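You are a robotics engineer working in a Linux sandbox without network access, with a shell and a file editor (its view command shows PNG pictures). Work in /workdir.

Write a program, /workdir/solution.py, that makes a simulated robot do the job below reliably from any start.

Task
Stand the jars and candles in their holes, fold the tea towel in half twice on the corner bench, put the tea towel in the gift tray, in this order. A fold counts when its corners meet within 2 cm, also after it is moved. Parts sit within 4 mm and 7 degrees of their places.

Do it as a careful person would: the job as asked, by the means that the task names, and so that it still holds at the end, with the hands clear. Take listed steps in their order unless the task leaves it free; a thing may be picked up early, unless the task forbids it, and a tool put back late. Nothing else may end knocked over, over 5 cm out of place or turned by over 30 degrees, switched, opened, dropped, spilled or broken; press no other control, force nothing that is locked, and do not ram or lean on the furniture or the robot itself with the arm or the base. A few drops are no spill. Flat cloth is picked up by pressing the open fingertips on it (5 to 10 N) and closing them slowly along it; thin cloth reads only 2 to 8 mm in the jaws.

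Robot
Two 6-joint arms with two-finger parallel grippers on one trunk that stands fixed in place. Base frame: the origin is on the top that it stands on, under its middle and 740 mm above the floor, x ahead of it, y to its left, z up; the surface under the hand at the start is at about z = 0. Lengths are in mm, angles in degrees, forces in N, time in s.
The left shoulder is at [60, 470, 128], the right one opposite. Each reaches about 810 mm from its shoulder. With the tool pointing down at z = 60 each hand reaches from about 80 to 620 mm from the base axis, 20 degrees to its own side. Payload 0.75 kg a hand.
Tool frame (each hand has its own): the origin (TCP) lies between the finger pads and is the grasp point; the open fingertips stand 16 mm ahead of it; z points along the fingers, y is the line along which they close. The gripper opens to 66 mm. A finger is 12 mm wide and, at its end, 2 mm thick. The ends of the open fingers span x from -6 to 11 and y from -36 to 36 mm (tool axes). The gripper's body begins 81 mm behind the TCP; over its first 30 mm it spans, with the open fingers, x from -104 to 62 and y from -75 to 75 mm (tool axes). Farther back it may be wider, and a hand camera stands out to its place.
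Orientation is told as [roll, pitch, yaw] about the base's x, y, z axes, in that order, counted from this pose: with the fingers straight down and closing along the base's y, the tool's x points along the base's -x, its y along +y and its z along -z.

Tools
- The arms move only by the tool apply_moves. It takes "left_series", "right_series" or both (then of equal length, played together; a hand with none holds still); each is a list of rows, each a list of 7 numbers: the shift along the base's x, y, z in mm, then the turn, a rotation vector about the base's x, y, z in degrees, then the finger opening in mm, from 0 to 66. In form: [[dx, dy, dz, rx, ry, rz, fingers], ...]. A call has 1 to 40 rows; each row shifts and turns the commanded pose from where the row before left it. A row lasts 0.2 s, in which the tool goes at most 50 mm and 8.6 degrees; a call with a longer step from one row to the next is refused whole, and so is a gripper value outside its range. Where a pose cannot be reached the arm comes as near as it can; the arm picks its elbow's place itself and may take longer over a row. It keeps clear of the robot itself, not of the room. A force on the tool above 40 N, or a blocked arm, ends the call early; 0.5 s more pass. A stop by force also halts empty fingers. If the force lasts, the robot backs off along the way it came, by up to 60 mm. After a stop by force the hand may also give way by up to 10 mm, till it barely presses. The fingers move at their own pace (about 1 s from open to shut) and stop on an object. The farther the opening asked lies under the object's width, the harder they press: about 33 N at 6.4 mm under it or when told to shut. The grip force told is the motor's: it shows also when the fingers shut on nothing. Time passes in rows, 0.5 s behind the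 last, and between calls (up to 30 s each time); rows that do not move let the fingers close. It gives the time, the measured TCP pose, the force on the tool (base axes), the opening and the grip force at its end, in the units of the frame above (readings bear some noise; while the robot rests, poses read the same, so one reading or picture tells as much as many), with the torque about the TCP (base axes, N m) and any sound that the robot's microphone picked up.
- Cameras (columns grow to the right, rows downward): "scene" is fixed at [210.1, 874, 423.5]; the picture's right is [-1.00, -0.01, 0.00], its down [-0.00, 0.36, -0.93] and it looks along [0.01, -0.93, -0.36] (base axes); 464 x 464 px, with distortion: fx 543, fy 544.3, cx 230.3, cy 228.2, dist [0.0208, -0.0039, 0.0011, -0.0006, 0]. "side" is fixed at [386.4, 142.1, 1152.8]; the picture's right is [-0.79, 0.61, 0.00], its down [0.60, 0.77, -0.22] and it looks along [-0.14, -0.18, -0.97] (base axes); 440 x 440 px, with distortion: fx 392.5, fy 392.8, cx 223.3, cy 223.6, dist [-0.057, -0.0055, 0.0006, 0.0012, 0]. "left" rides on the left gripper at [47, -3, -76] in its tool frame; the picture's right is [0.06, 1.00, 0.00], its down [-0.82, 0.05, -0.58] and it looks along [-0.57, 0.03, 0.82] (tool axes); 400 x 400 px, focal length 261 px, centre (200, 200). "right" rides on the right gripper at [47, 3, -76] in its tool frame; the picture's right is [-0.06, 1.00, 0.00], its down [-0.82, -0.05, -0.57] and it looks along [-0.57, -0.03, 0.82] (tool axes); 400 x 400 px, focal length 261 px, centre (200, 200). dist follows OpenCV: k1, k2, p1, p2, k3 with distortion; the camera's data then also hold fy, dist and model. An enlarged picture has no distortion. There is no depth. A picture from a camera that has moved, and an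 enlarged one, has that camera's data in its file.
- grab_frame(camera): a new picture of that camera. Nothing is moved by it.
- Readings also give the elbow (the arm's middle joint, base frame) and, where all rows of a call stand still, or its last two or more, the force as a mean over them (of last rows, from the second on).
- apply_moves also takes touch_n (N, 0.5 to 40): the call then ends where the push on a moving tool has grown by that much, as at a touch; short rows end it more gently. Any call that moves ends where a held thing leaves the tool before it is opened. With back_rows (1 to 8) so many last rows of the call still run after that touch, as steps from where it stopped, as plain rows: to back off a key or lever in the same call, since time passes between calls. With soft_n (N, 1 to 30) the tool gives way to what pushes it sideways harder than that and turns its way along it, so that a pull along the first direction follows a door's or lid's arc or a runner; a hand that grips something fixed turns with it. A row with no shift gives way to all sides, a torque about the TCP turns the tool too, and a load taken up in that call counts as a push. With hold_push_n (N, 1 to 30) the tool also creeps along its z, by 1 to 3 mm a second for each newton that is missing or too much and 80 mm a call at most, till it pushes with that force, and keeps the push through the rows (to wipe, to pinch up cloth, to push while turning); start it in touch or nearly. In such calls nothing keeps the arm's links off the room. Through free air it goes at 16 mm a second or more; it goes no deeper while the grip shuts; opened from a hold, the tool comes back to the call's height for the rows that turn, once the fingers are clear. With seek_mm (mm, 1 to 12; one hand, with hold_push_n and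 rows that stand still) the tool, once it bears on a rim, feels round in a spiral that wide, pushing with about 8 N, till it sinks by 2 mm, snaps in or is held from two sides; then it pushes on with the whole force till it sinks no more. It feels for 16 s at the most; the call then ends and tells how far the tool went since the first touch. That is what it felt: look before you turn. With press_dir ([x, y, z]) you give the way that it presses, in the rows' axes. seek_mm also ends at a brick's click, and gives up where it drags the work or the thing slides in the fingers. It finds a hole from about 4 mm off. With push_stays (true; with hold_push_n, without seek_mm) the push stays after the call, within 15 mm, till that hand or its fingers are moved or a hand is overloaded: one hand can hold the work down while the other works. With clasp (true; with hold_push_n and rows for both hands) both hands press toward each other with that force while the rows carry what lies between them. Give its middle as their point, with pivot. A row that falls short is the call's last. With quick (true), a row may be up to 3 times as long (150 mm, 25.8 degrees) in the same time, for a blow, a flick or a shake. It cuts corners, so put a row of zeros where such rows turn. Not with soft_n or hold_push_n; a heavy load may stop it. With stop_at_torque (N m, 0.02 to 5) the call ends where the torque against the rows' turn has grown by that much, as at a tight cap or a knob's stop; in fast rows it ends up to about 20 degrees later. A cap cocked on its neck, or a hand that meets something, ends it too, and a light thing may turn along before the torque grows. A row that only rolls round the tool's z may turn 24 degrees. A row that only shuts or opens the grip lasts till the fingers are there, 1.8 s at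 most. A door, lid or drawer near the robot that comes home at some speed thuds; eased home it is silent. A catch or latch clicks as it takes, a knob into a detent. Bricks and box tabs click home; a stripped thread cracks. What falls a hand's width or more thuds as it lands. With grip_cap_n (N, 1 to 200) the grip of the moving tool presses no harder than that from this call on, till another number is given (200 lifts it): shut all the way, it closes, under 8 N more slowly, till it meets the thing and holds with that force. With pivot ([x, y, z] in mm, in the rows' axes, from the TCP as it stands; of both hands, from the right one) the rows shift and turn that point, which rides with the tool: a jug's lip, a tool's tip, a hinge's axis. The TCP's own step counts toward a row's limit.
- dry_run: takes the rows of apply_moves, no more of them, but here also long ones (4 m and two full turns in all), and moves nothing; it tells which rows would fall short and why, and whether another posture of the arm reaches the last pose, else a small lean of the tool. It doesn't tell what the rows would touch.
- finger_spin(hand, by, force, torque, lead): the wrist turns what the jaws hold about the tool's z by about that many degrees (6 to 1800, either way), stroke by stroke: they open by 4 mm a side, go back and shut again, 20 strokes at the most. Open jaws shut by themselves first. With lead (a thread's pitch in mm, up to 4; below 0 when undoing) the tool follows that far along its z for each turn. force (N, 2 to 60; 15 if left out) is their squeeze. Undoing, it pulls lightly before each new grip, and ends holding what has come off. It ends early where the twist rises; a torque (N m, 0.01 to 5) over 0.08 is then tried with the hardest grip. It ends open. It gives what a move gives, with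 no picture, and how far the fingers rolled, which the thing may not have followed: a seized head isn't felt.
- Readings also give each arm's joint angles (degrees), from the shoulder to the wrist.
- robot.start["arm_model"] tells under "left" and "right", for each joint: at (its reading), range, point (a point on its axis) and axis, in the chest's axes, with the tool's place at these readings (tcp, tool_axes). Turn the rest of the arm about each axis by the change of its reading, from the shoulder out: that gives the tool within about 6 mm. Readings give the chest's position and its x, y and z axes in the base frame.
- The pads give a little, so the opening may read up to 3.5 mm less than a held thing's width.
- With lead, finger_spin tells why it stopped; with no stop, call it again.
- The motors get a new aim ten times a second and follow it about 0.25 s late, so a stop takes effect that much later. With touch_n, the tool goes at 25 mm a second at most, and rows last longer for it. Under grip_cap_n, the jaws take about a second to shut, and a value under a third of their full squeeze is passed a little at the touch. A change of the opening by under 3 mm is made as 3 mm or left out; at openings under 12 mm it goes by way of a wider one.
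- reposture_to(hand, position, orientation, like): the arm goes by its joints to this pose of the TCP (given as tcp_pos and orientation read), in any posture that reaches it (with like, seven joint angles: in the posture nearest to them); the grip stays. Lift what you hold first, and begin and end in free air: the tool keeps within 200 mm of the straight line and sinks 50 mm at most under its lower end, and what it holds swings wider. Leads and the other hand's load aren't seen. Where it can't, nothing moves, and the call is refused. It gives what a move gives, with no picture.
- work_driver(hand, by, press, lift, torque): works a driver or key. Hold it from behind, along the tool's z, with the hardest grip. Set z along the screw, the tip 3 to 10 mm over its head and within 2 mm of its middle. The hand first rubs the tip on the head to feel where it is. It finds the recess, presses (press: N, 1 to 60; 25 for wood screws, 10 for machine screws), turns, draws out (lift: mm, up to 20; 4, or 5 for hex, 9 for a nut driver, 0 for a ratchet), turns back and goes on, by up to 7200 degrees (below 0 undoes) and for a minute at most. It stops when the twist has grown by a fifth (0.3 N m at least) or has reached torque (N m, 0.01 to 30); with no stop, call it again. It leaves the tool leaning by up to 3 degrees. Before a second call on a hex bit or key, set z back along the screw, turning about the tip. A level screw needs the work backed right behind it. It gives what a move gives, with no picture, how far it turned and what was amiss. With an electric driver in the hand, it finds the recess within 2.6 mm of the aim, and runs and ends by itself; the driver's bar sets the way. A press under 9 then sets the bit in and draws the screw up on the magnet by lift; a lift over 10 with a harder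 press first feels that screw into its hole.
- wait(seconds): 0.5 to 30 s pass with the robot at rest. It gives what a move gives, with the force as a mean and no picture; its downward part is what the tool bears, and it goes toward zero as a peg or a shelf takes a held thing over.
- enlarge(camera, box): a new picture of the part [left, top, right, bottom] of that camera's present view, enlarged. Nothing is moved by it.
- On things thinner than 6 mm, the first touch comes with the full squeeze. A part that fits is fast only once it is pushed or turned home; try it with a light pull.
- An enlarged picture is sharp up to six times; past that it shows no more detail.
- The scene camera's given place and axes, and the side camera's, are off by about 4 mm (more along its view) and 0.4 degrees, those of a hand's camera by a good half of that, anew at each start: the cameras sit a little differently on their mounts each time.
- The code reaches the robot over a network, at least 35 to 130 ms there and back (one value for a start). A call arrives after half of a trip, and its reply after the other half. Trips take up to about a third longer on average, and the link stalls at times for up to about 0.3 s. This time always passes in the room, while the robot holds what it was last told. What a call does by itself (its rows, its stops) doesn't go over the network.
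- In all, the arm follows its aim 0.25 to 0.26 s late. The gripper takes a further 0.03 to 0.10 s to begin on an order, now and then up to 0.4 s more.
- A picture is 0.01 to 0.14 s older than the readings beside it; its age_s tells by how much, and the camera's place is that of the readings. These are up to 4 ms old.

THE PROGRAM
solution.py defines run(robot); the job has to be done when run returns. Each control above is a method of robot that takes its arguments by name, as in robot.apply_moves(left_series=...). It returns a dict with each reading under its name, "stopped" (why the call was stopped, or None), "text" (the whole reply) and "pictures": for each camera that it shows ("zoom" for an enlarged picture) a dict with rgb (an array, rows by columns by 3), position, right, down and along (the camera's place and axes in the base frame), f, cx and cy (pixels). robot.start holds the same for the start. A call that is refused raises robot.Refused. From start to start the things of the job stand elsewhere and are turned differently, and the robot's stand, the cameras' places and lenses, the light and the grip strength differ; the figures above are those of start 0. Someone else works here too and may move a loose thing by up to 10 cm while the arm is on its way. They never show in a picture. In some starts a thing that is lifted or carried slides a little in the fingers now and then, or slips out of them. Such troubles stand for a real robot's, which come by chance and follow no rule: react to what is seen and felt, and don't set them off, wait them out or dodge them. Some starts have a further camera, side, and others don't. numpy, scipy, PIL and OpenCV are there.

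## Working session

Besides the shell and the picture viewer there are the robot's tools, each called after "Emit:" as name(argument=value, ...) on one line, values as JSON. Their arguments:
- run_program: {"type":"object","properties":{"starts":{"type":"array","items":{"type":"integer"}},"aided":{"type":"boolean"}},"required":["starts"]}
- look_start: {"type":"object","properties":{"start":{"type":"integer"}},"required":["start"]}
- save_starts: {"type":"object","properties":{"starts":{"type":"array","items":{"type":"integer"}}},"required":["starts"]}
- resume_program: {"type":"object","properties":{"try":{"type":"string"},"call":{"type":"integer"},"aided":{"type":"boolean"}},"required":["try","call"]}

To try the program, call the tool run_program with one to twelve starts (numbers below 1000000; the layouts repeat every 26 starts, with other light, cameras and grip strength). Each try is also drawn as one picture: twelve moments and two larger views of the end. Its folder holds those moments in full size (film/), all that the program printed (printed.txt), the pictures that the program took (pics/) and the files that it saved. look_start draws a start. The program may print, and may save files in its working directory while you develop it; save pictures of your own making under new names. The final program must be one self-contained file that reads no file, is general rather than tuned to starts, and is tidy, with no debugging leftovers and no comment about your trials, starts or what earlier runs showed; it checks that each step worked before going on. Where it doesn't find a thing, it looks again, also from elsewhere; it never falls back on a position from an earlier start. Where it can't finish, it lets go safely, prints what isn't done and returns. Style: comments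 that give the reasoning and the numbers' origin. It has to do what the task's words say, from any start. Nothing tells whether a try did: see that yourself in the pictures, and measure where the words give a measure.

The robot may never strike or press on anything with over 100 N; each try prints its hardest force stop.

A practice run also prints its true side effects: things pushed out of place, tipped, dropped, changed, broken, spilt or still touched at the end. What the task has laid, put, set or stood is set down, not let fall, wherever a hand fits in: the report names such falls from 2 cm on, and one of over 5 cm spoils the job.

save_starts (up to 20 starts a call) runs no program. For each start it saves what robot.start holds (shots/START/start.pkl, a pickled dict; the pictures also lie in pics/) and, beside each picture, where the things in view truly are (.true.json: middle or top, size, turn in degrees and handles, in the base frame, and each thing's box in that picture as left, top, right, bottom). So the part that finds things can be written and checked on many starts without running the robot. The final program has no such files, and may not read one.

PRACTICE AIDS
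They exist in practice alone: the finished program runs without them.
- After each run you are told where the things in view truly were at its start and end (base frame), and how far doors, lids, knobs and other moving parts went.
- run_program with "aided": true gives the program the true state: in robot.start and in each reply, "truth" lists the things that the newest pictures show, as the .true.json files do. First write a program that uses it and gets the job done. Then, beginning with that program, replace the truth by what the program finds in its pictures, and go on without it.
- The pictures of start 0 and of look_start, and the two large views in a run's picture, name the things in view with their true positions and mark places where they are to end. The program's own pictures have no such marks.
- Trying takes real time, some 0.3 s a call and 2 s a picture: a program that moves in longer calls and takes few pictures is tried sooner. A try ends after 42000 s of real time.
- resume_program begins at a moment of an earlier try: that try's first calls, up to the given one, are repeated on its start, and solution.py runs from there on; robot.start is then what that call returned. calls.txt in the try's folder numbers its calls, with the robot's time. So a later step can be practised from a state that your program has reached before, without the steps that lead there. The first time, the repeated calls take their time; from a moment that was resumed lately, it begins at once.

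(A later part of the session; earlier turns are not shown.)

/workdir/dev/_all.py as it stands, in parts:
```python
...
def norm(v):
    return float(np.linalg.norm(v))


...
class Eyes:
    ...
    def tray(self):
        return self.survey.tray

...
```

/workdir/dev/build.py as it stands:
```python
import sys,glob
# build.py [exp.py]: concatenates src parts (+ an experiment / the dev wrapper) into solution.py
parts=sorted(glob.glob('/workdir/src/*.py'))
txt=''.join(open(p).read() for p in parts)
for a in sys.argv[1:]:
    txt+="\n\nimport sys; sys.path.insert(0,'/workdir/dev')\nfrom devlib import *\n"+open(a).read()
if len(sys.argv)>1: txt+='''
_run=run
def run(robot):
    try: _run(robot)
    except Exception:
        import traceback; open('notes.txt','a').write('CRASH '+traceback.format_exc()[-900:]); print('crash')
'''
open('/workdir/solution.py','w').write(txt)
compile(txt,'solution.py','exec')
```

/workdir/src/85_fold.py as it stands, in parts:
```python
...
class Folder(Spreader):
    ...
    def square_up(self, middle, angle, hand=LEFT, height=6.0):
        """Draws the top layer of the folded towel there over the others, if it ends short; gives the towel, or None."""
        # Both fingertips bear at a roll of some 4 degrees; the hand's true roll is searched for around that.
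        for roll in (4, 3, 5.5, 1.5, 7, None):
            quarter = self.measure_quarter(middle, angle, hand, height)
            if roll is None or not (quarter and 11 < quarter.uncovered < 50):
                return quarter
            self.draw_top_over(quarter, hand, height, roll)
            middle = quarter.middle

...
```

```bash
cd /workdir && cat src/72_stack_sight.py && cat dev/t134.py && cat dev/cp.py
```

```text
# ---------------------------------------------------------------- measuring the folded towel

class Half:
    """The towel folded once: its top layer, counted from the open end, and the outline of both layers.

    A layer that ends short may be hidden, but it makes the outline larger than that of a neat half."""

    def __init__(self, top, cloth):
        def beyond(starts, way):
            return float(np.median([cloth.reach(start, way) for start in starts]))

        def stripe(side):
            rays = top.at(np.arange(20, 60, 5)[:, None], side * np.arange(100, 134, 0.5))
            return [ray[(cloth.at(cloth.red, ray) > 0.5).argmax()] for ray in rays]

        self.top, self.middle, self.angle = top, top.at(LENGTH / 4, 0), top.angle + 90
        # For each side (the sign of v): the outline's u at the open end and at the crease, and its v at the corner.
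        vs = {side: side * np.arange(90, 121, 5) for side in (1, -1)}
        end = {side: 30 - beyond(top.at(30, vs[side]), -top.u) for side in vs}
        self.crease = {side: 160 + beyond(top.at(160, vs[side]), top.u) for side in vs}
        edge = {side: side * (100 + beyond(top.at(np.arange(15, 50, 5), side * 100), side * top.v)) for side in vs}
        self.drift = (edge[1] + edge[-1]) / 2
        # By how much the layers miss each other at the worse corner; the crease's bulge adds 3 mm to the length.
        # An outline that is too short tells only of a ripple or a curl.
        too_long = max(self.crease[side] - end[side] for side in vs) - LENGTH / 2 - 3
        self.miss = np.hypot(edge[1] - edge[-1] - WIDTH, 2 * max(too_long, 0))
        self.neat = len(top.own) >= 8 and self.miss < 22
        # A lower layer that stands out shows as a wider hem. On the far side, the second fold adds to that.
        self.offset = beyond(stripe(1), top.v) - beyond(stripe(-1), -top.v)
        # A curled corner of the crease hides its stripe, and cannot be swept up.
        stripes = top.at(np.arange(160, 190, 2)[:, None], vec(1, -1) * (WIDTH / 2 - STRIPE_INSET))
        self.true = self.miss < 14 and -10 < self.offset < 5.5 and cloth.at(grow(cloth.red, 3), stripes).mean() > 0.94

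    def at(self, along, across):
        """The place so far from the crease and from the near side, midway between the layers."""
        share = along / (LENGTH / 2 - 30)
        return self.top.at(self.crease[-1] + share * (31 - self.crease[-1]), across - WIDTH / 2 + share * self.drift)


class Quarter:
    """The towel folded twice, as the rectangle round its outline; its open end lies to the left of `angle`."""

    def __init__(self, cloth, near_angle):
        middle, size, angle = cv2.minAreaRect(cloth.rim[:, :2].astype(np.float32))
        quarters = round((near_angle - angle) / 90)
        self.cloth, self.middle, self.angle = cloth, vec(middle, 0), angle + 90 * quarters
        self.width, self.length = size[::-1] if quarters % 2 else size
        self.fill = cloth.mask.sum() / (self.width * self.length)
        inward, left = toward(self.angle + 90), toward(self.angle + 180)
        # The middle of the end that has the creases, and the corner where they meet the second fold.
        self.crease = self.middle - cloth.reach(self.middle, -inward) * inward
        side = self.crease + 15 * inward + cloth.reach(self.crease + 15 * inward, left) * left
        self.corner = side + (25 - cloth.reach(side + 25 * inward - 12 * left, -inward)) * inward
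        # Layers that miss each other by 2 cm make the outline 1 cm larger than that of a neat towel.
        misfit = max(abs(self.width - 142), abs(self.length - 202))
        self.top_width, self.uncovered, self.overhang = WIDTH / 2, 0.0, 0.0
        if lines := [line for line in cloth.stripe_lines() if len(line) > 12]:
            self.measure_top(lines)
        self.neat = misfit < 14 and self.fill > 0.85
        # The corners lie twice as far apart as layers stand out at the open end, or as the top one is too wide.
        self.askew = self.overhang > 8 or self.top_width > 141
        self.spoilt = self.askew or misfit > 25 or self.fill < 0.8 or self.uncovered > 14 or self.top_width < 125

    def measure_top(self, lines):
        """Finds the top layer's `edge` 35 mm from its corner, its width there and the way `out`.

        Lower layers stand out by `uncovered` beyond that edge, and by `overhang` beyond the open end."""
        cloth = self.cloth
        out = toward(self.angle) * np.sign((max(lines, key=len).mean(0) - self.middle) @ toward(self.angle))
        # Of two stripes, the top layer's lies nearer to the middle line.
        inner = self.middle + 62 * np.cross(UP, out)
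        line = min(lines, key=lambda line: np.linalg.norm(line - inner, axis=1).min())
        along, nearest = unit(line[-1] - line[0]), line[np.linalg.norm(line - inner, axis=1).argmin()]
        spot = nearest + ((inner - nearest) @ along) * along
        self.edge, self.out = spot + STRIPE_INSET * out, out
        self.uncovered = np.median([cloth.reach(spot + aside * along, out) for aside in (-6, 0, 6)]) - STRIPE_INSET
        along *= np.sign(along @ (inner - self.middle))
        self.top_width = np.median([cloth.reach(spot + aside * along, -out) for aside in (5, 12, 19)]) + STRIPE_INSET
        for tree, _ in cloth.trees():
            if norm(tree - inner) < 30:
                abreast = spot + ((tree - spot) @ along) * along
                self.overhang = max(cloth.reach(abreast + by * out, along) for by in (-12, 0, 12)) - TREE_COLUMNS[0]
# overhang in the bay against truth
import sys,re,os; sys.path.insert(0,'/workdir/dev')
from off import *
def cleanpic(f,hand):
    j=json.load(open(f[:-3]+'json')); ax=Rotation.from_matrix(np.array([j['right'],j['down'],j['along']]).T).as_matrix()
    b,e=EYES; A=ax@e.mount[hand][1].T; tool=(vec(j['position'])-A@CAMERA_PLACE[hand],A)
    return lambda tint: Picture(hand,cv2.imread(f)[:,:,::-1],Lens(vec(j['position']),ax,j['f'],vec(j['cx'],j['cy'])),tool,66,tint)
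EYES=mkeyes(0)
if __name__=='__main__':
  for d in sorted(sum((glob.glob(f'/workdir/runs/{r}_start*') for r in sys.argv[1:]),[])):
    r=d.split('/')[-1]; out=[]
    if not os.path.exists(d+'/notes.txt'):
        tint=cleanpic(sorted(glob.glob(d+'/pics/*_right.png'))[1],RIGHT)(None).tint
        p=cleanpic(sorted(glob.glob(d+'/pics/*_zoom.png'))[-1],RIGHT)(tint); c=Cloth([p],12.0)
        _,s,a=cv2.minAreaRect(c.rim[:,:2].astype(np.float32)); q=Quarter(c,a if s[0]<s[1] else a+90)
        print(r,'over %.1f unc %.1f len %.0f'%(q.overhang,q.uncovered,q.length)); continue
    for l in open(d+'/notes.txt'):
        m=re.search(r'QUARTER \[(\d+)\].*\((-?\d+),(-?\d+),0\)\', (-?\d+)',l)
        if not m: continue
        p=kept(r,int(m.group(1)))
        if p.hand!=RIGHT: continue
        C=np.array(re.findall(r'\((-?\d+),(-?\d+),(-?\d+)\)',l),float)[-4:]; a=float(m.group(4)); q=Quarter(Cloth([p],12.0),a)
        u=toward(a+90); u=u*np.sign((C.mean(0)-q.middle)@u)
        out.append('over %.1f (true %.0f) unc %.0f g%d'%(q.overhang,((C-C[3])@u).max(),q.uncovered,max(norm(x-y) for x in C for y in C)))
    print(r,' | '.join(out))
# cp.py RUN cols size start:name,name ...: pictures of a clean run by number
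import sys,cv2,numpy as np,glob,os
run,cols,size=sys.argv[1],int(sys.argv[2]),int(sys.argv[3]); ims=[]
for a in sys.argv[4:]:
    s,a=a.split(':')
    for n in a.split(','):
        f=glob.glob(f'/workdir/runs/{run}_start{s}/pics/{int(n):03d}_*.png')[0]
        im=cv2.resize(cv2.imread(f),(size,size),interpolation=cv2.INTER_AREA); cv2.putText(im,f"{s}:{n}",(4,14),0,.5,(0,255,255),2); ims.append(im)
ims+=[ims[0]*0]*(-len(ims)%cols); cv2.imwrite('/workdir/viz/a.png',np.vstack([np.hstack(ims[i:i+cols]) for i in range(0,len(ims),cols)]))
```

```bash
cd /workdir && sed -i 's/11 < quarter.uncovered < 50/9 < quarter.uncovered < 50/' src/85_fold.py && python3 dev/build.py && python3 dev/lint.py; awk 'length>120' solution.py; cp -r src src_bak_167; wc -l solution.py; grep -n -i "spy\|notes.txt\|truth" solution.py | head
```

```text
unused ['__init__']
unused local in_hand {'self'}
unused local shifts_seen {'self'}
3241 solution.py
```

Emit:
run_program(starts=[131,132,133,134,135,136,137,138,139,140])

```text
start 131: the program ran to its end; ended at 1333 s after 702 calls; force stops 0; side effects: none; picture: runs/167_start131/film.png
truly, at the start (base frame, mm): gift tray middle [327.0, -310.0, 12.0], turned 66.0 degrees; jam jar middle [305.0, 277.0, 33.0], turned 35.0 degrees; jam jar middle [393.0, 274.0, 33.0], turned -91.0 degrees; jam jar middle [467.0, 273.0, 33.0], turned -91.0 degrees; beeswax candle middle [318.0, 208.0, 41.0], turned -91.0 degrees; beeswax candle middle [392.0, 206.0, 41.0], turned -91.0 degrees; beeswax candle middle [433.0, 204.0, 41.0], turned 0.0 degrees; tea towel middle [436.0, -23.0, 23.0], its own corners [[453.0, 92.0, 2.0], [379.0, -39.0, 2.0], [410.0, -141.0, 1.0], [511.0, 25.0, 1.0]], 23% lying open; corner bench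 top [350.0, -72.0, 0.0], turned -90.0 degrees; gift tray top [379.0, -333.0, 6.0], turned 66.0 degrees; plywood goods board middle [392.0, 242.0, 5.0], turned -91.0 degrees; green t-shirt middle [428.0, 460.0, 35.0], its own corners (two of the hem, then the upper outer ends) [[331.0, 439.0, 2.0], [421.0, 425.0, 1.0], [500.0, 389.0, 1.0], [394.0, 558.0, 1.0]], the middle of its top edge [526.0, 499.0, 8.0], 22% lying open
truly, at the end (base frame, mm): gift tray middle [330.0, -316.0, 12.0], turned 65.0 degrees; jam jar middle [188.0, -333.0, 33.0], turned -56.0 degrees; jam jar middle [251.0, -197.0, 33.0], turned -179.0 degrees; jam jar middle [220.0, -265.0, 33.0], turned 170.0 degrees; beeswax candle middle [242.0, -358.0, 41.0], turned 162.0 degrees; beeswax candle middle [274.0, -290.0, 41.0], turned 128.0 degrees; beeswax candle middle [306.0, -222.0, 41.0], turned -117.0 degrees; tea towel middle [400.0, -336.0, 11.0], its own corners [[296.0, -380.0, 10.0], [300.0, -394.0, 16.0], [301.0, -378.0, 7.0], [300.0, -381.0, 8.0]], 27% lying open; corner bench top [350.0, -72.0, 0.0], turned -90.0 degrees; gift tray top [382.0, -340.0, 6.0], turned 65.0 degrees; plywood goods board middle [392.0, 242.0, 5.0], turned -91.0 degrees; green t-shirt middle [428.0, 460.0, 35.0], its own corners (two of the hem, then the upper outer ends) [[331.0, 439.0, 2.0], [421.0, 425.0, 1.0], [500.0, 389.0, 1.0], [394.0, 558.0, 1.0]], the middle of its top edge [526.0, 499.0, 8.0], 22% lying open

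start 132: the program ran to its end; ended at 991 s after 561 calls; force stops 0; side effects: none; picture: runs/167_start132/film.png
truly, at the start (base frame, mm): gift tray middle [317.0, -305.0, 12.0], turned -74.0 degrees; jam jar middle [256.0, 394.0, 33.0], turned -90.0 degrees; jam jar middle [330.0, 394.0, 33.0], turned -90.0 degrees; jam jar middle [404.0, 394.0, 33.0], turned -90.0 degrees; beeswax candle middle [256.0, 326.0, 41.0], turned -90.0 degrees; beeswax candle middle [352.0, 326.0, 41.0], turned -94.0 degrees; beeswax candle middle [404.0, 326.0, 41.0], turned -90.0 degrees; tea towel middle [339.0, 25.0, 21.0], its own corners [[338.0, 143.0, 2.0], [279.0, 7.0, 2.0], [370.0, -80.0, 1.0], [404.0, 107.0, 1.0]], 23% lying open; corner bench top [300.0, 28.0, 0.0], turned -90.0 degrees; gift tray top [262.0, -320.0, 6.0], turned -74.0 degrees; plywood goods board middle [330.0, 362.0, 5.0], turned -90.0 degrees
truly, at the end (base frame, mm): gift tray middle [317.0, -301.0, 12.0], turned -75.0 degrees; jam jar middle [454.0, -343.0, 33.0], turned 101.0 degrees; jam jar middle [417.0, -198.0, 33.0], turned 147.0 degrees; jam jar middle [435.0, -270.0, 33.0], turned 128.0 degrees; beeswax candle middle [359.0, -213.0, 41.0], turned 164.0 degrees; beeswax candle middle [378.0, -285.0, 41.0], turned 157.0 degrees; beeswax candle middle [396.0, -358.0, 41.0], turned 139.0 degrees; tea towel middle [259.0, -313.0, 10.0], its own corners [[209.0, -414.0, 7.0], [208.0, -417.0, 9.0], [212.0, -416.0, 11.0], [217.0, -417.0, 12.0]], 26% lying open; corner bench top [300.0, 28.0, 0.0], turned -90.0 degrees; gift tray top [262.0, -315.0, 6.0], turned -75.0 degrees; plywood goods board middle [330.0, 362.0, 5.0], turned -90.0 degrees; green t-shirt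 middle [378.0, 560.0, 35.0], its own corners (two of the hem, then the upper outer ends) [[281.0, 539.0, 2.0], [371.0, 525.0, 1.0], [450.0, 489.0, 1.0], [344.0, 658.0, 1.0]], the middle of its top edge [476.0, 599.0, 8.0], 22% lying open

start 133: the program ran to its end; ended at 960 s after 577 calls; force stops 0; side effects: none; picture: runs/167_start133/film.png
truly, at the start (base frame, mm): gift tray middle [389.0, -252.0, 12.0], turned -177.0 degrees; jam jar middle [246.0, 367.0, 33.0], turned -112.0 degrees; jam jar middle [315.0, 356.0, 33.0], turned -85.0 degrees; jam jar middle [380.0, 349.0, 33.0], turned 136.0 degrees; beeswax candle middle [409.0, 283.0, 41.0], turned -6.0 degrees; beeswax candle middle [296.0, 307.0, 41.0], turned 82.0 degrees; beeswax candle middle [365.0, 292.0, 41.0], turned 23.0 degrees; tea towel middle [388.0, -16.0, 22.0], its own corners [[412.0, 101.0, 2.0], [337.0, -28.0, 1.0], [403.0, -121.0, 7.0], [478.0, 27.0, 1.0]], 24% lying open; corner bench top [300.0, -22.0, 0.0], turned -90.0 degrees; gift tray top [386.0, -195.0, 6.0], turned -177.0 degrees; plywood goods board middle [318.0, 325.0, 5.0], turned -85.0 degrees; green t-shirt middle [378.0, 510.0, 35.0], its own corners (two of the hem, then the upper outer ends) [[281.0, 489.0, 2.0], [371.0, 475.0, 1.0], [450.0, 439.0, 1.0], [344.0, 608.0, 1.0]], the middle of its top edge [476.0, 549.0, 8.0], 22% lying open
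truly, at the end (base frame, mm): gift tray middle [376.0, -255.0, 12.0], turned -178.0 degrees; jam jar middle [455.0, -375.0, 33.0], turned 121.0 degrees; jam jar middle [305.0, -380.0, 33.0], turned -163.0 degrees; jam jar middle [380.0, -378.0, 33.0], turned -52.0 degrees; beeswax candle middle [453.0, -315.0, 41.0], turned -71.0 degrees; beeswax candle middle [303.0, -320.0, 41.0], turned 33.0 degrees; beeswax candle middle [379.0, -317.0, 41.0], turned -35.0 degrees; tea towel middle [381.0, -200.0, 10.0], its own corners [[290.0, -131.0, 7.0], [289.0, -129.0, 9.0], [295.0, -129.0, 10.0], [286.0, -139.0, 10.0]], 26% lying open; corner bench top [300.0, -22.0, 0.0], turned -90.0 degrees; gift tray top [374.0, -198.0, 6.0], turned -178.0 degrees; plywood goods board middle [318.0, 325.0, 5.0], turned -85.0 degrees; green t-shirt middle [378.0, 510.0, 35.0], its own corners (two of the hem, then the upper outer ends) [[281.0, 489.0, 2.0], [371.0, 475.0, 1.0], [450.0, 439.0, 1.0], [344.0, 608.0, 1.0]], the middle of its top edge [476.0, 549.0, 8.0], 22% lying open

start 134: the program ran to its end; ended at 1772 s after 922 calls; force stops 0; side effects: none; picture: runs/167_start134/film.png
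truly, at the start (base frame, mm): gift tray middle [346.0, -276.0, 12.0], turned -30.0 degrees; jam jar middle [306.0, 314.0, 33.0], turned -88.0 degrees; jam jar middle [380.0, 317.0, 33.0], turned -88.0 degrees; jam jar middle [470.0, 308.0, 33.0], turned 18.0 degrees; beeswax candle middle [325.0, 258.0, 41.0], turned -3.0 degrees; beeswax candle middle [382.0, 249.0, 41.0], turned -88.0 degrees; beeswax candle middle [386.0, 195.0, 35.0], turned 107.0 degrees; tea towel middle [403.0, -7.0, 23.0], its own corners [[418.0, 100.0, 2.0], [356.0, -30.0, 1.0], [433.0, -119.0, 1.0], [487.0, 58.0, 1.0]], 24% lying open; corner bench top [350.0, -72.0, 0.0], turned -90.0 degrees; gift tray top [317.0, -325.0, 6.0], turned -30.0 degrees; plywood goods board middle [381.0, 285.0, 5.0], turned -88.0 degrees; green t-shirt middle [429.0, 460.0, 35.0], its own corners (two of the hem, then the upper outer ends) [[331.0, 438.0, 2.0], [421.0, 425.0, 1.0], [500.0, 389.0, 1.0], [394.0, 558.0, 1.0]], the middle of its top edge [526.0, 499.0, 8.0], 22% lying open
truly, at the end (base frame, mm): gift tray middle [353.0, -269.0, 12.0], turned -32.0 degrees; jam jar middle [418.0, -166.0, 33.0], turned 146.0 degrees; jam jar middle [482.0, -206.0, 33.0], turned 159.0 degrees; jam jar middle [355.0, -126.0, 33.0], turned -80.0 degrees; beeswax candle middle [323.0, -177.0, 41.0], turned -94.0 degrees; beeswax candle middle [387.0, -217.0, 41.0], turned -177.0 degrees; beeswax candle middle [450.0, -257.0, 41.0], turned 13.0 degrees; tea towel middle [309.0, -320.0, 10.0], its own corners [[285.0, -213.0, 7.0], [286.0, -212.0, 14.0], [278.0, -212.0, 20.0], [270.0, -212.0, 18.0]], 27% lying open; corner bench top [350.0, -72.0, 0.0], turned -90.0 degrees; gift tray top [323.0, -317.0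, 6.0], turned -32.0 degrees; plywood goods board middle [381.0, 285.0, 5.0], turned -88.0 degrees; green t-shirt middle [429.0, 460.0, 35.0], its own corners (two of the hem, then the upper outer ends) [[331.0, 438.0, 2.0], [421.0, 425.0, 1.0], [500.0, 389.0, 1.0], [394.0, 558.0, 1.0]], the middle of its top edge [526.0, 499.0, 8.0], 22% lying open

start 135: the program ran to its end; ended at 995 s after 550 calls; force stops 0; side effects: none; picture: runs/167_start135/film.png
truly, at the start (base frame, mm): gift tray middle [332.0, -246.0, 12.0], turned 50.0 degrees; jam jar middle [248.0, 337.0, 33.0], turned -123.0 degrees; jam jar middle [350.0, 320.0, 33.0], turned 88.0 degrees; jam jar middle [422.0, 322.0, 33.0], turned -49.0 degrees; beeswax candle middle [256.0, 276.0, 41.0], turned -90.0 degrees; beeswax candle middle [337.0, 268.0, 41.0], turned 77.0 degrees; beeswax candle middle [423.0, 258.0, 41.0], turned 64.0 degrees; tea towel middle [371.0, -17.0, 23.0], its own corners [[382.0, 89.0, 2.0], [315.0, -38.0, 1.0], [377.0, -139.0, 25.0], [457.0, 47.0, 1.0]], 22% lying open; corner bench top [300.0, -22.0, 0.0], turned -90.0 degrees; gift tray top [376.0, -283.0, 6.0], turned 50.0 degrees; plywood goods board middle [330.0, 312.0, 5.0], turned -90.0 degrees; green t-shirt middle [379.0, 510.0, 35.0], its own corners (two of the hem, then the upper outer ends) [[281.0, 488.0, 2.0], [371.0, 475.0, 1.0], [450.0, 439.0, 1.0], [344.0, 608.0, 1.0]], the middle of its top edge [476.0, 549.0, 8.0], 22% lying open
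truly, at the end (base frame, mm): gift tray middle [322.0, -262.0, 12.0], turned 49.0 degrees; jam jar middle [181.0, -240.0, 33.0], turned 153.0 degrees; jam jar middle [278.0, -126.0, 33.0], turned 37.0 degrees; jam jar middle [229.0, -183.0, 33.0], turned -133.0 degrees; beeswax candle middle [226.0, -279.0, 41.0], turned 158.0 degrees; beeswax candle middle [324.0, -165.0, 41.0], turned -51.0 degrees; beeswax candle middle [275.0, -222.0, 41.0], turned -68.0 degrees; tea towel middle [368.0, -291.0, 10.0], its own corners [[257.0, -304.0, 7.0], [253.0, -307.0, 9.0], [256.0, -303.0, 10.0], [258.0, -310.0, 11.0]], 26% lying open; corner bench top [300.0, -22.0, 0.0], turned -90.0 degrees; gift tray top [365.0, -299.0, 6.0], turned 49.0 degrees; plywood goods board middle [330.0, 312.0, 5.0], turned -90.0 degrees; green t-shirt middle [379.0, 510.0, 35.0], its own corners (two of the hem, then the upper outer ends) [[281.0, 488.0, 2.0], [371.0, 475.0, 1.0], [450.0, 439.0, 1.0], [344.0, 608.0, 1.0]], the middle of its top edge [476.0, 549.0, 8.0], 22% lying open

start 136: the program ran to its end; ended at 775 s after 450 calls; force stops 0; side effects: none; picture: runs/167_start136/film.png
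truly, at the start (base frame, mm): gift tray middle [379.0, -396.0, 12.0], turned -59.0 degrees; jam jar middle [305.0, 254.0, 33.0], turned 93.0 degrees; jam jar middle [442.0, 213.0, 33.0], turned 79.0 degrees; jam jar middle [467.0, 306.0, 33.0], turned -73.0 degrees; beeswax candle middle [336.0, 207.0, 41.0], turned -10.0 degrees; beeswax candle middle [387.0, 246.0, 41.0], turned 18.0 degrees; beeswax candle middle [513.0, 203.0, 35.0], turned -1.0 degrees; tea towel middle [399.0, -33.0, 23.0], its own corners [[426.0, 79.0, 2.0], [348.0, -48.0, 1.0], [391.0, -160.0, 1.0], [483.0, 32.0, 1.0]], 22% lying open; corner bench top [350.0, -72.0, 0.0], turned -90.0 degrees; gift tray top [331.0, -425.0, 6.0], turned -59.0 degrees; plywood goods board middle [380.0, 262.0, 5.0], turned -90.0 degrees; green t-shirt middle [429.0, 460.0, 35.0], its own corners (two of the hem, then the upper outer ends) [[331.0, 438.0, 2.0], [421.0, 425.0, 1.0], [500.0, 389.0, 1.0], [394.0, 558.0, 1.0]], the middle of its top edge [526.0, 499.0, 8.0], 22% lying open
truly, at the end (base frame, mm): gift tray middle [374.0, -402.0, 12.0], turned -58.0 degrees; jam jar middle [438.0, -274.0, 33.0], turned 14.0 degrees; jam jar middle [518.0, -401.0, 33.0], turned -66.0 degrees; jam jar middle [478.0, -338.0, 33.0], turned 133.0 degrees; beeswax candle middle [427.0, -369.0, 41.0], turned -136.0 degrees; beeswax candle middle [467.0, -433.0, 41.0], turned -99.0 degrees; beeswax candle middle [387.0, -305.0, 41.0], turned -97.0 degrees; tea towel middle [320.0, -429.0, 11.0], its own corners [[311.0, -544.0, 7.0], [319.0, -543.0, 10.0], [306.0, -537.0, 14.0], [319.0, -542.0, 12.0]], 26% lying open; corner bench top [350.0, -72.0, 0.0], turned -90.0 degrees; gift tray top [326.0, -432.0,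 6.0], turned -58.0 degrees; plywood goods board middle [380.0, 262.0, 5.0], turned -90.0 degrees; green t-shirt middle [429.0, 460.0, 35.0], its own corners (two of the hem, then the upper outer ends) [[331.0, 438.0, 2.0], [421.0, 425.0, 1.0], [500.0, 389.0, 1.0], [394.0, 558.0, 1.0]], the middle of its top edge [526.0, 499.0, 8.0], 22% lying open

start 137: the program ran to its end; ended at 874 s after 524 calls; force stops 0; side effects: none; picture: runs/167_start137/film.png
truly, at the start (base frame, mm): gift tray middle [410.0, -368.0, 12.0], turned -85.0 degrees; jam jar middle [321.0, 388.0, 33.0], turned -86.0 degrees; jam jar middle [395.0, 393.0, 33.0], turned -86.0 degrees; jam jar middle [456.0, 390.0, 33.0], turned 130.0 degrees; beeswax candle middle [326.0, 320.0, 41.0], turned -86.0 degrees; beeswax candle middle [392.0, 311.0, 41.0], turned -76.0 degrees; beeswax candle middle [473.0, 330.0, 41.0], turned -86.0 degrees; tea towel middle [447.0, 113.0, 21.0], its own corners [[483.0, 220.0, 1.0], [398.0, 104.0, 1.0], [431.0, -8.0, 1.0], [537.0, 188.0, 2.0]], 19% lying open; corner bench top [350.0, 28.0, 0.0], turned -90.0 degrees; gift tray top [353.0, -373.0, 6.0], turned -85.0 degrees; plywood goods board middle [397.0, 361.0, 5.0], turned -86.0 degrees; green t-shirt middle [428.0, 560.0, 35.0], its own corners (two of the hem, then the upper outer ends) [[331.0, 539.0, 2.0], [421.0, 525.0, 1.0], [500.0, 489.0, 1.0], [394.0, 658.0, 1.0]], the middle of its top edge [526.0, 599.0, 8.0], 22% lying open
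truly, at the end (base frame, mm): gift tray middle [414.0, -364.0, 12.0], turned -85.0 degrees; jam jar middle [535.0, -353.0, 33.0], turned 147.0 degrees; jam jar middle [528.0, -279.0, 33.0], turned 153.0 degrees; jam jar middle [542.0, -428.0, 33.0], turned -17.0 degrees; beeswax candle middle [482.0, -433.0, 41.0], turned 166.0 degrees; beeswax candle middle [476.0, -358.0, 41.0], turned 172.0 degrees; beeswax candle middle [469.0, -284.0, 41.0], turned 157.0 degrees; tea towel middle [358.0, -379.0, 10.0], its own corners [[294.0, -474.0, 7.0], [296.0, -477.0, 9.0], [289.0, -469.0, 11.0], [296.0, -473.0, 11.0]], 27% lying open; corner bench top [350.0, 28.0, 0.0], turned -90.0 degrees; gift tray top [357.0, -369.0, 6.0], turned -85.0 degrees; plywood goods board middle [397.0, 361.0, 5.0], turned -86.0 degrees; green t-shirt middle [428.0, 560.0, 35.0], its own corners (two of the hem, then the upper outer ends) [[331.0, 539.0, 2.0], [421.0, 525.0, 1.0], [500.0, 489.0, 1.0], [394.0, 658.0, 1.0]], the middle of its top edge [526.0, 599.0, 8.0], 22% lying open

start 138: the program ran to its end; ended at 772 s after 447 calls; force stops 0; side effects: none; picture: runs/167_start138/film.png
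truly, at the start (base frame, mm): gift tray middle [347.0, -313.0, 12.0], turned -115.0 degrees; jam jar middle [333.0, 283.0, 33.0], turned 133.0 degrees; jam jar middle [399.0, 300.0, 33.0], turned 72.0 degrees; jam jar middle [453.0, 287.0, 33.0], turned -94.0 degrees; beeswax candle middle [323.0, 224.0, 41.0], turned 0.0 degrees; beeswax candle middle [390.0, 210.0, 41.0], turned -2.0 degrees; beeswax candle middle [473.0, 209.0, 41.0], turned 144.0 degrees; tea towel middle [447.0, -21.0, 21.0], its own corners [[468.0, 96.0, 1.0], [390.0, -26.0, 1.0], [424.0, -153.0, 1.0], [524.0, 47.0, 1.0]], 25% lying open; corner bench top [350.0, -72.0, 0.0], turned -90.0 degrees; gift tray top [295.0, -288.0, 6.0], turned -115.0 degrees; plywood goods board middle [378.0, 259.0, 5.0], turned -94.0 degrees; green t-shirt middle [429.0, 460.0, 35.0], its own corners (two of the hem, then the upper outer ends) [[331.0, 438.0, 2.0], [421.0, 425.0, 1.0], [500.0, 389.0, 1.0], [394.0, 558.0, 1.0]], the middle of its top edge [526.0, 499.0, 8.0], 22% lying open
truly, at the end (base frame, mm): gift tray middle [348.0, -317.0, 12.0], turned -116.0 degrees; jam jar middle [426.0, -438.0, 33.0], turned 45.0 degrees; jam jar middle [458.0, -370.0, 33.0], turned -56.0 degrees; jam jar middle [491.0, -303.0, 33.0], turned 129.0 degrees; beeswax candle middle [371.0, -412.0, 41.0], turned -117.0 degrees; beeswax candle middle [436.0, -277.0, 41.0], turned -99.0 degrees; beeswax candle middle [404.0, -344.0, 41.0], turned 26.0 degrees; tea towel middle [294.0, -299.0, 10.0], its own corners [[196.0, -355.0, 7.0], [199.0, -359.0, 10.0], [195.0, -354.0, 13.0], [203.0, -362.0, 12.0]], 27% lying open; corner bench top [350.0, -72.0, 0.0], turned -90.0 degrees; gift tray top [297.0, -293.0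, 6.0], turned -116.0 degrees; plywood goods board middle [378.0, 259.0, 5.0], turned -94.0 degrees; green t-shirt middle [429.0, 460.0, 35.0], its own corners (two of the hem, then the upper outer ends) [[331.0, 438.0, 2.0], [421.0, 425.0, 1.0], [500.0, 389.0, 1.0], [394.0, 558.0, 1.0]], the middle of its top edge [526.0, 499.0, 8.0], 22% lying open

start 139: the program ran to its end; ended at 927 s after 503 calls; force stops 0; side effects: none; picture: runs/167_start139/film.png
truly, at the start (base frame, mm): gift tray middle [327.0, -303.0, 12.0], turned 157.0 degrees; jam jar middle [295.0, 295.0, 33.0], turned -171.0 degrees; jam jar middle [380.0, 270.0, 33.0], turned 83.0 degrees; jam jar middle [459.0, 285.0, 33.0], turned -93.0 degrees; beeswax candle middle [315.0, 240.0, 41.0], turned 51.0 degrees; beeswax candle middle [381.0, 221.0, 41.0], turned -93.0 degrees; beeswax candle middle [455.0, 217.0, 41.0], turned -93.0 degrees; tea towel middle [395.0, -53.0, 22.0], its own corners [[411.0, 55.0, 1.0], [348.0, -68.0, 1.0], [418.0, -161.0, 1.0], [480.0, 23.0, 1.0]], 23% lying open; corner bench top [350.0, -72.0, 0.0], turned -90.0 degrees; gift tray top [349.0, -250.0, 6.0], turned 157.0 degrees; plywood goods board middle [383.0, 257.0, 5.0], turned -93.0 degrees; green t-shirt middle [428.0, 460.0, 35.0], its own corners (two of the hem, then the upper outer ends) [[331.0, 439.0, 2.0], [421.0, 425.0, 1.0], [500.0, 389.0, 1.0], [394.0, 558.0, 1.0]], the middle of its top edge [526.0, 499.0, 8.0], 22% lying open
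truly, at the end (base frame, mm): gift tray middle [331.0, -292.0, 12.0], turned 160.0 degrees; jam jar middle [360.0, -432.0, 33.0], turned 81.0 degrees; jam jar middle [219.0, -381.0, 33.0], turned 3.0 degrees; jam jar middle [290.0, -406.0, 33.0], turned 165.0 degrees; beeswax candle middle [381.0, -375.0, 41.0], turned -31.0 degrees; beeswax candle middle [239.0, -325.0, 41.0], turned -148.0 degrees; beeswax candle middle [310.0, -350.0, 41.0], turned 174.0 degrees; tea towel middle [346.0, -225.0, 11.0], its own corners [[406.0, -323.0, 7.0], [410.0, -323.0, 11.0], [401.0, -322.0, 10.0], [410.0, -316.0, 12.0]], 26% lying open; corner bench top [350.0, -72.0, 0.0], turned -90.0 degrees; gift tray top [350.0, -238.0, 6.0], turned 160.0 degrees; plywood goods board middle [383.0, 257.0, 5.0], turned -93.0 degrees; green t-shirt middle [428.0, 460.0, 35.0], its own corners (two of the hem, then the upper outer ends) [[331.0, 439.0, 2.0], [421.0, 425.0, 1.0], [500.0, 389.0, 1.0], [394.0, 558.0, 1.0]], the middle of its top edge [526.0, 499.0, 8.0], 22% lying open

start 140: the program ran to its end; ended at 883 s after 515 calls; force stops 0; side effects: none; picture: runs/167_start140/film.png
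truly, at the start (base frame, mm): gift tray middle [358.0, -174.0, 12.0], turned 144.0 degrees; jam jar middle [310.0, 367.0, 33.0], turned -83.0 degrees; jam jar middle [384.0, 376.0, 33.0], turned -83.0 degrees; jam jar middle [458.0, 396.0, 33.0], turned 84.0 degrees; beeswax candle middle [355.0, 316.0, 41.0], turned -87.0 degrees; beeswax candle middle [416.0, 328.0, 41.0], turned 104.0 degrees; beeswax candle middle [496.0, 300.0, 41.0], turned 111.0 degrees; tea towel middle [421.0, 91.0, 24.0], its own corners [[440.0, 201.0, 1.0], [372.0, 74.0, 3.0], [413.0, -22.0, 1.0], [511.0, 130.0, 22.0]], 18% lying open; corner bench top [350.0, 28.0, 0.0], turned -90.0 degrees; gift tray top [391.0, -128.0, 6.0], turned 144.0 degrees; plywood goods board middle [388.0, 344.0, 5.0], turned -83.0 degrees; green t-shirt middle [428.0, 560.0, 35.0], its own corners (two of the hem, then the upper outer ends) [[331.0, 539.0, 2.0], [421.0, 525.0, 1.0], [500.0, 489.0, 1.0], [394.0, 658.0, 1.0]], the middle of its top edge [526.0, 599.0, 8.0], 22% lying open
truly, at the end (base frame, mm): gift tray middle [363.0, -173.0, 12.0], turned 144.0 degrees; jam jar middle [352.0, -316.0, 33.0], turned 160.0 degrees; jam jar middle [292.0, -272.0, 33.0], turned 46.0 degrees; jam jar middle [231.0, -229.0, 33.0], turned -35.0 degrees; beeswax candle middle [266.0, -181.0, 41.0], turned 179.0 degrees; beeswax candle middle [327.0, -224.0, 41.0], turned -2.0 degrees; beeswax candle middle [387.0, -268.0, 41.0], turned -1.0 degrees; tea towel middle [397.0, -125.0, 10.0], its own corners [[439.0, -231.0, 7.0], [439.0, -230.0, 9.0], [434.0, -233.0, 11.0], [439.0, -228.0, 12.0]], 27% lying open; corner bench top [350.0, 28.0, 0.0], turned -90.0 degrees; gift tray top [396.0, -127.0, 6.0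], turned 144.0 degrees; plywood goods board middle [388.0, 344.0, 5.0], turned -83.0 degrees; green t-shirt middle [428.0, 560.0, 35.0], its own corners (two of the hem, then the upper outer ends) [[331.0, 539.0, 2.0], [421.0, 525.0, 1.0], [500.0, 489.0, 1.0], [394.0, 658.0, 1.0]], the middle of its top edge [526.0, 599.0, 8.0], 22% lying open
```

```bash
cd /workdir && for s in 131 132 133 134 135 136 137 138 139 140; do echo "$s: $(cat runs/167_start$s/printed.txt)"; done; ls runs/167_start131 | head -20; grep -n "HOLES\|BAY_\|JAR_\|CANDLE_" src/40_tray.py | head -20
```

```text
131: 
132: 
133: 
134: 
135: 
136: 
137: 
138: 
139: 
140: 
calls.txt
film
film.png
pics
printed.txt
solution.py
8:BAY_MIDDLE, BAY_HALF = vec(0, -57), vec(120, 90)
11:HOLES = [(kind, vec(x, y)) for kind, y in ((JAR, 122), (CANDLE, 62)) for x in (-75, 0, 75)]
72:        bay = box_distance(own - BAY_MIDDLE, BAY_HALF)
73:        holes = np.min([np.linalg.norm(own - at, axis=2) - HOLE_RADIUS[kind] for kind, at in HOLES], axis=0)
93:    inner = [box_sides(BAY_MIDDLE, BAY_HALF, 20)] + [(at + HOLE_RADIUS[kind] * ring, ring) for kind, at in HOLES]
```

View /workdir/runs/167_start134/film.png

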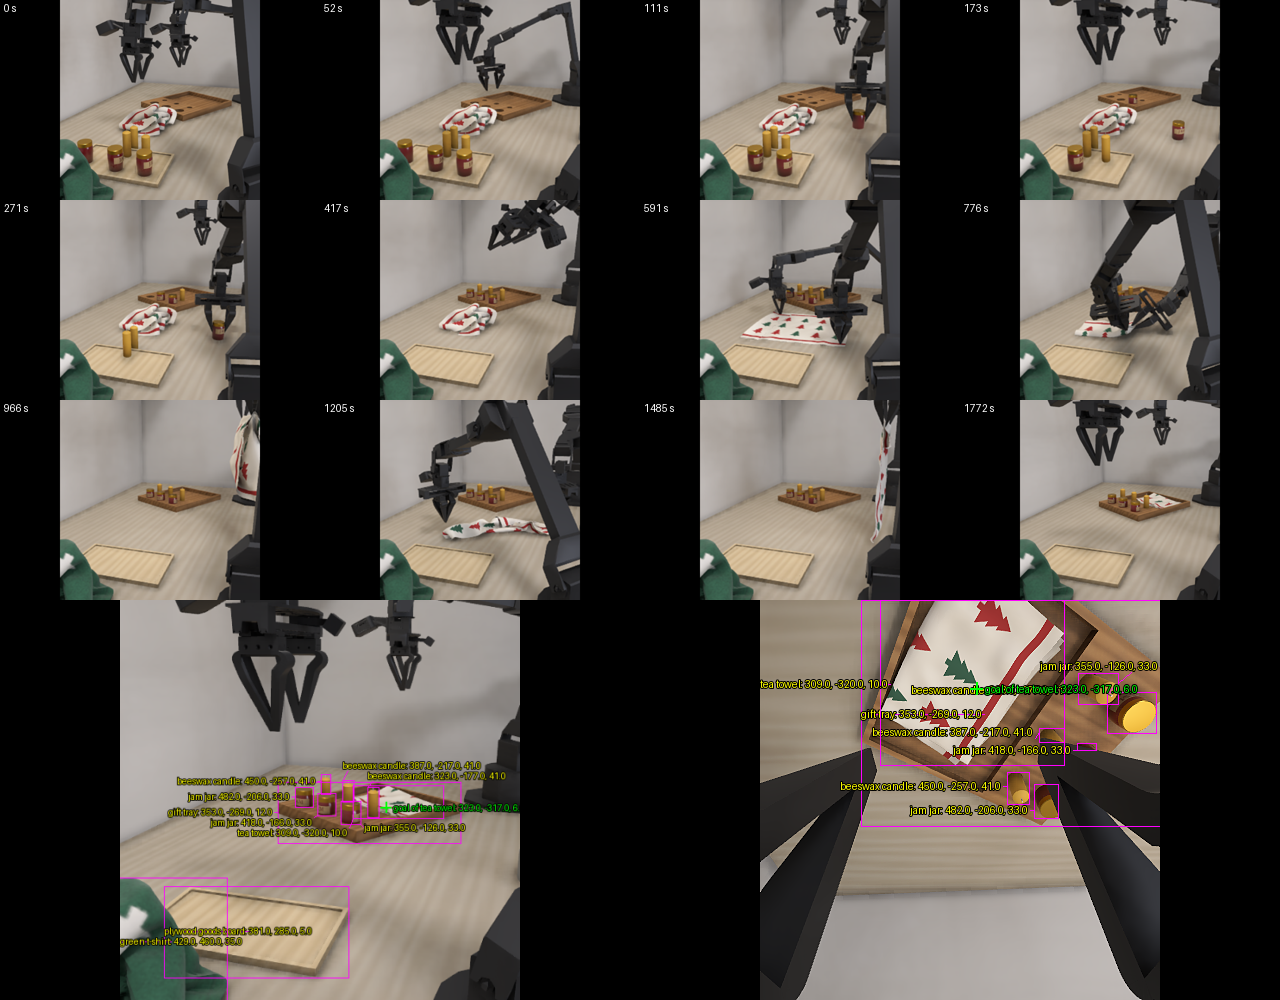

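```bash
cd /workdir && cat > dev/judge.py <<'E'
import numpy as np
from itertools import product
def judge(s,tray,parts,corners):
    a=np.radians(tray[2]); R=np.array([[np.cos(a),-np.sin(a)],[np.sin(a),np.cos(a)]])
    H=np.array([(x,y) for y in (122,62) for x in (-75,0,75)])@R.T+tray[:2]
    P=np.array(parts,float).reshape(-1,2); C=np.array(corners,float).reshape(4,3)
    off=[np.linalg.norm(H[3*(i//3):3*(i//3)+3]-p,axis=1).min() for i,p in enumerate(P)]
    print(s,'parts off max %.1f'%max(off),'corners %.1f'%max(np.linalg.norm(x-y) for x,y in product(C,C)))
if __name__=='__main__':
    judge(131,(330,-316,65),(188,-333,251,-197,220,-265,242,-358,274,-290,306,-222),(296,-380,10,300,-394,16,301,-378,7,300,-381,8))
    judge(132,(317,-301,-75),(454,-343,417,-198,435,-270,359,-213,378,-285,396,-358),(209,-414,7,208,-417,9,212,-416,11,217,-417,12))
    judge(133,(376,-255,-178),(455,-375,305,-380,380,-378,453,-315,303,-320,379,-317),(290,-131,7,289,-129,9,295,-129,10,286,-139,10))
    judge(134,(353,-269,-32),(418,-166,482,-206,355,-126,323,-177,387,-217,450,-257),(285,-213,7,286,-212,14,278,-212,20,270,-212,18))
    judge(135,(322,-262,49),(181,-240,278,-126,229,-183,226,-279,324,-165,275,-222),(257,-304,7,253,-307,9,256,-303,10,258,-310,11))
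    judge(136,(374,-402,-58),(438,-274,518,-401,478,-338,427,-369,467,-433,387,-305),(311,-544,7,319,-543,10,306,-537,14,319,-542,12))
    judge(137,(414,-364,-85),(535,-353,528,-279,542,-428,482,-433,476,-358,469,-284),(294,-474,7,296,-477,9,289,-469,11,296,-473,11))
    judge(138,(348,-317,-116),(426,-438,458,-370,491,-303,371,-412,436,-277,404,-344),(196,-355,7,199,-359,10,195,-354,13,203,-362,12))
    judge(139,(331,-292,160),(360,-432,219,-381,290,-406,381,-375,239,-325,310,-350),(406,-323,7,410,-323,11,401,-322,10,410,-316,12))
    judge(140,(363,-173,144),(352,-316,292,-272,231,-229,266,-181,327,-224,387,-268),(439,-231,7,439,-230,9,434,-233,11,439,-228,12))
E
python3 dev/judge.py; python3 dev/t134.py 167; for s in 131 134; do ls runs/167_start$s/pics/*.png | tail -75 | xargs -n1 basename | tr '\n' ' ' | sed 's/.png//g; s/_left/L/g; s/_right/R/g; s/_zoom/Z/g'; echo; done
```

```text
131 parts off max 0.8 corners 18.4
132 parts off max 1.9 corners 9.9
133 parts off max 1.1 corners 13.5
134 parts off max 1.3 corners 18.6
135 parts off max 1.5 corners 7.3
136 parts off max 0.8 corners 14.9
137 parts off max 1.1 corners 10.8
138 parts off max 1.2 corners 11.4
139 parts off max 1.2 corners 11.0
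140 parts off max 1.9 corners 7.1
167_start131 over 2.5 unc 8.4 len 212
167_start132 over 5.5 unc 3.4 len 205
167_start133 over 1.0 unc 7.9 len 206
167_start134 over -0.5 unc 5.9 len 205
167_start135 over 6.5 unc 1.4 len 206
167_start136 over 4.0 unc 8.9 len 202
167_start137 over 6.5 unc 5.9 len 204
167_start138 over 3.0 unc 6.9 len 202
167_start139 over 6.0 unc 8.9 len 202
167_start140 over 3.0 unc 4.9 len 203
388Z 401L 402R 403Z 404Z 413L 414R 415Z 416Z 419L 420R 433Z 442Z 444L 445R 456Z 458L 459R 470Z 472L 473R 483Z 486L 487R 497Z 506Z 508L 509R 519Z 521L 522R 523Z 524Z 538L 539R 540Z 541Z 554L 555R 556Z 557Z 570L 571R 572Z 573Z 591L 592R 593Z 594Z 604L 605R 606Z 607Z 609L 610R 623Z 632Z 634L 635R 645Z 647L 648R 672L 673R 679Z 687Z 689R 691L 717Z 719R 721L 750Z 758R 760R 762Z 
676L 677R 679L 680R 681Z 682Z 697L 698R 699Z 700Z 708L 709R 710Z 711Z 720L 721R 722Z 723Z 737L 738R 739Z 740Z 749L 750R 751Z 752Z 760L 761R 762Z 763Z 778L 779R 780Z 781Z 789L 790R 792L 793R 794Z 795Z 809L 810R 811Z 812Z 824L 825R 826Z 827Z 845L 846R 847Z 848Z 858L 859R 860Z 861Z 863L 864R 876Z 885Z 887L 888R 910L 911R 917Z 926Z 928R 930L 958Z 960R 968Z 976R 983R 985R 987Z 
```

```bash
cd /workdir && python3 dev/cp.py 167 4 330 131:433,442,456,470,483,497,506,519,623,632,645,679,687,717,750,762
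```

```text
(no output)
```

View /workdir/viz/a.png

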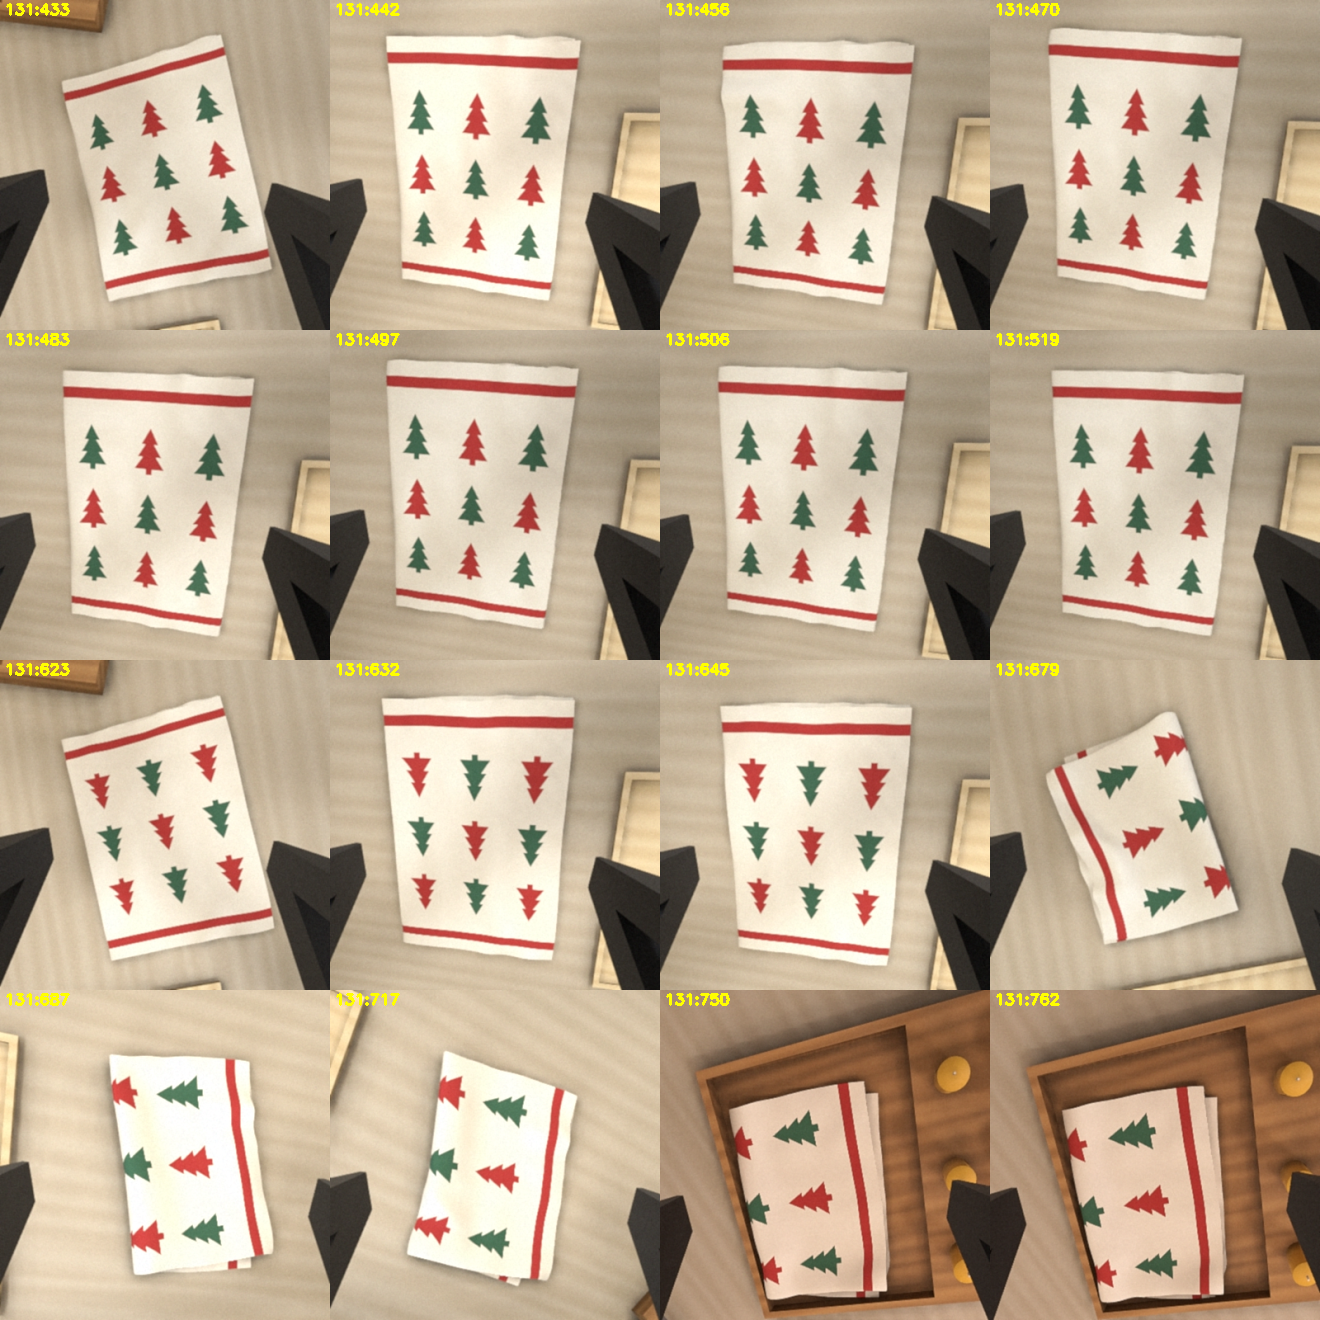

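```bash
cd /workdir && sed -n '405,470p' runs/167_start131/calls.txt | cut -c1-200
```

```text
405 693.8 s apply_moves
406 697.2 s apply_moves
407 697.3 s enlarge
408 700.9 s apply_moves
409 701.0 s grab_frame
410 701.2 s grab_frame
411 705.2 s apply_moves
412 707.2 s apply_moves
413 708.4 s apply_moves
414 709.8 s apply_moves
415 711.0 s apply_moves
416 713.3 s apply_moves
417 714.7 s apply_moves
418 716.0 s apply_moves
419 719.7 s apply_moves
420 719.8 s enlarge
421 723.4 s apply_moves
422 723.5 s grab_frame
423 723.7 s grab_frame
424 727.6 s apply_moves
425 729.6 s apply_moves
426 730.8 s apply_moves
427 732.2 s apply_moves
428 733.4 s apply_moves
429 736.0 s apply_moves
430 737.4 s apply_moves
431 738.8 s apply_moves
432 742.2 s apply_moves
433 742.3 s enlarge
434 745.9 s apply_moves
435 746.0 s grab_frame
436 746.2 s grab_frame
437 750.2 s apply_moves
438 752.2 s apply_moves
439 753.4 s apply_moves
440 754.8 s apply_moves
441 755.9 s apply_moves
442 758.2 s apply_moves
443 759.6 s apply_moves
444 761.0 s apply_moves
445 764.4 s apply_moves
446 764.4 s enlarge
447 788.8 s apply_moves
448 790.0 s apply_moves
449 791.4 s apply_moves
450 792.4 s apply_moves
451 795.3 s apply_moves
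452 796.7 s apply_moves
453 800.5 s apply_moves
454 800.7 s enlarge
455 804.3 s apply_moves
456 804.4 s grab_frame
457 804.6 s grab_frame
458 808.6 s apply_moves
459 810.6 s apply_moves
460 811.7 s apply_moves
461 812.9 s apply_moves
462 814.1 s apply_moves
463 816.3 s apply_moves
464 817.6 s apply_moves
465 819.0 s apply_moves
466 822.4 s apply_moves
467 822.5 s enlarge
468 828.7 s apply_moves
469 828.8 s grab_frame
470 828.9 s grab_frame
```

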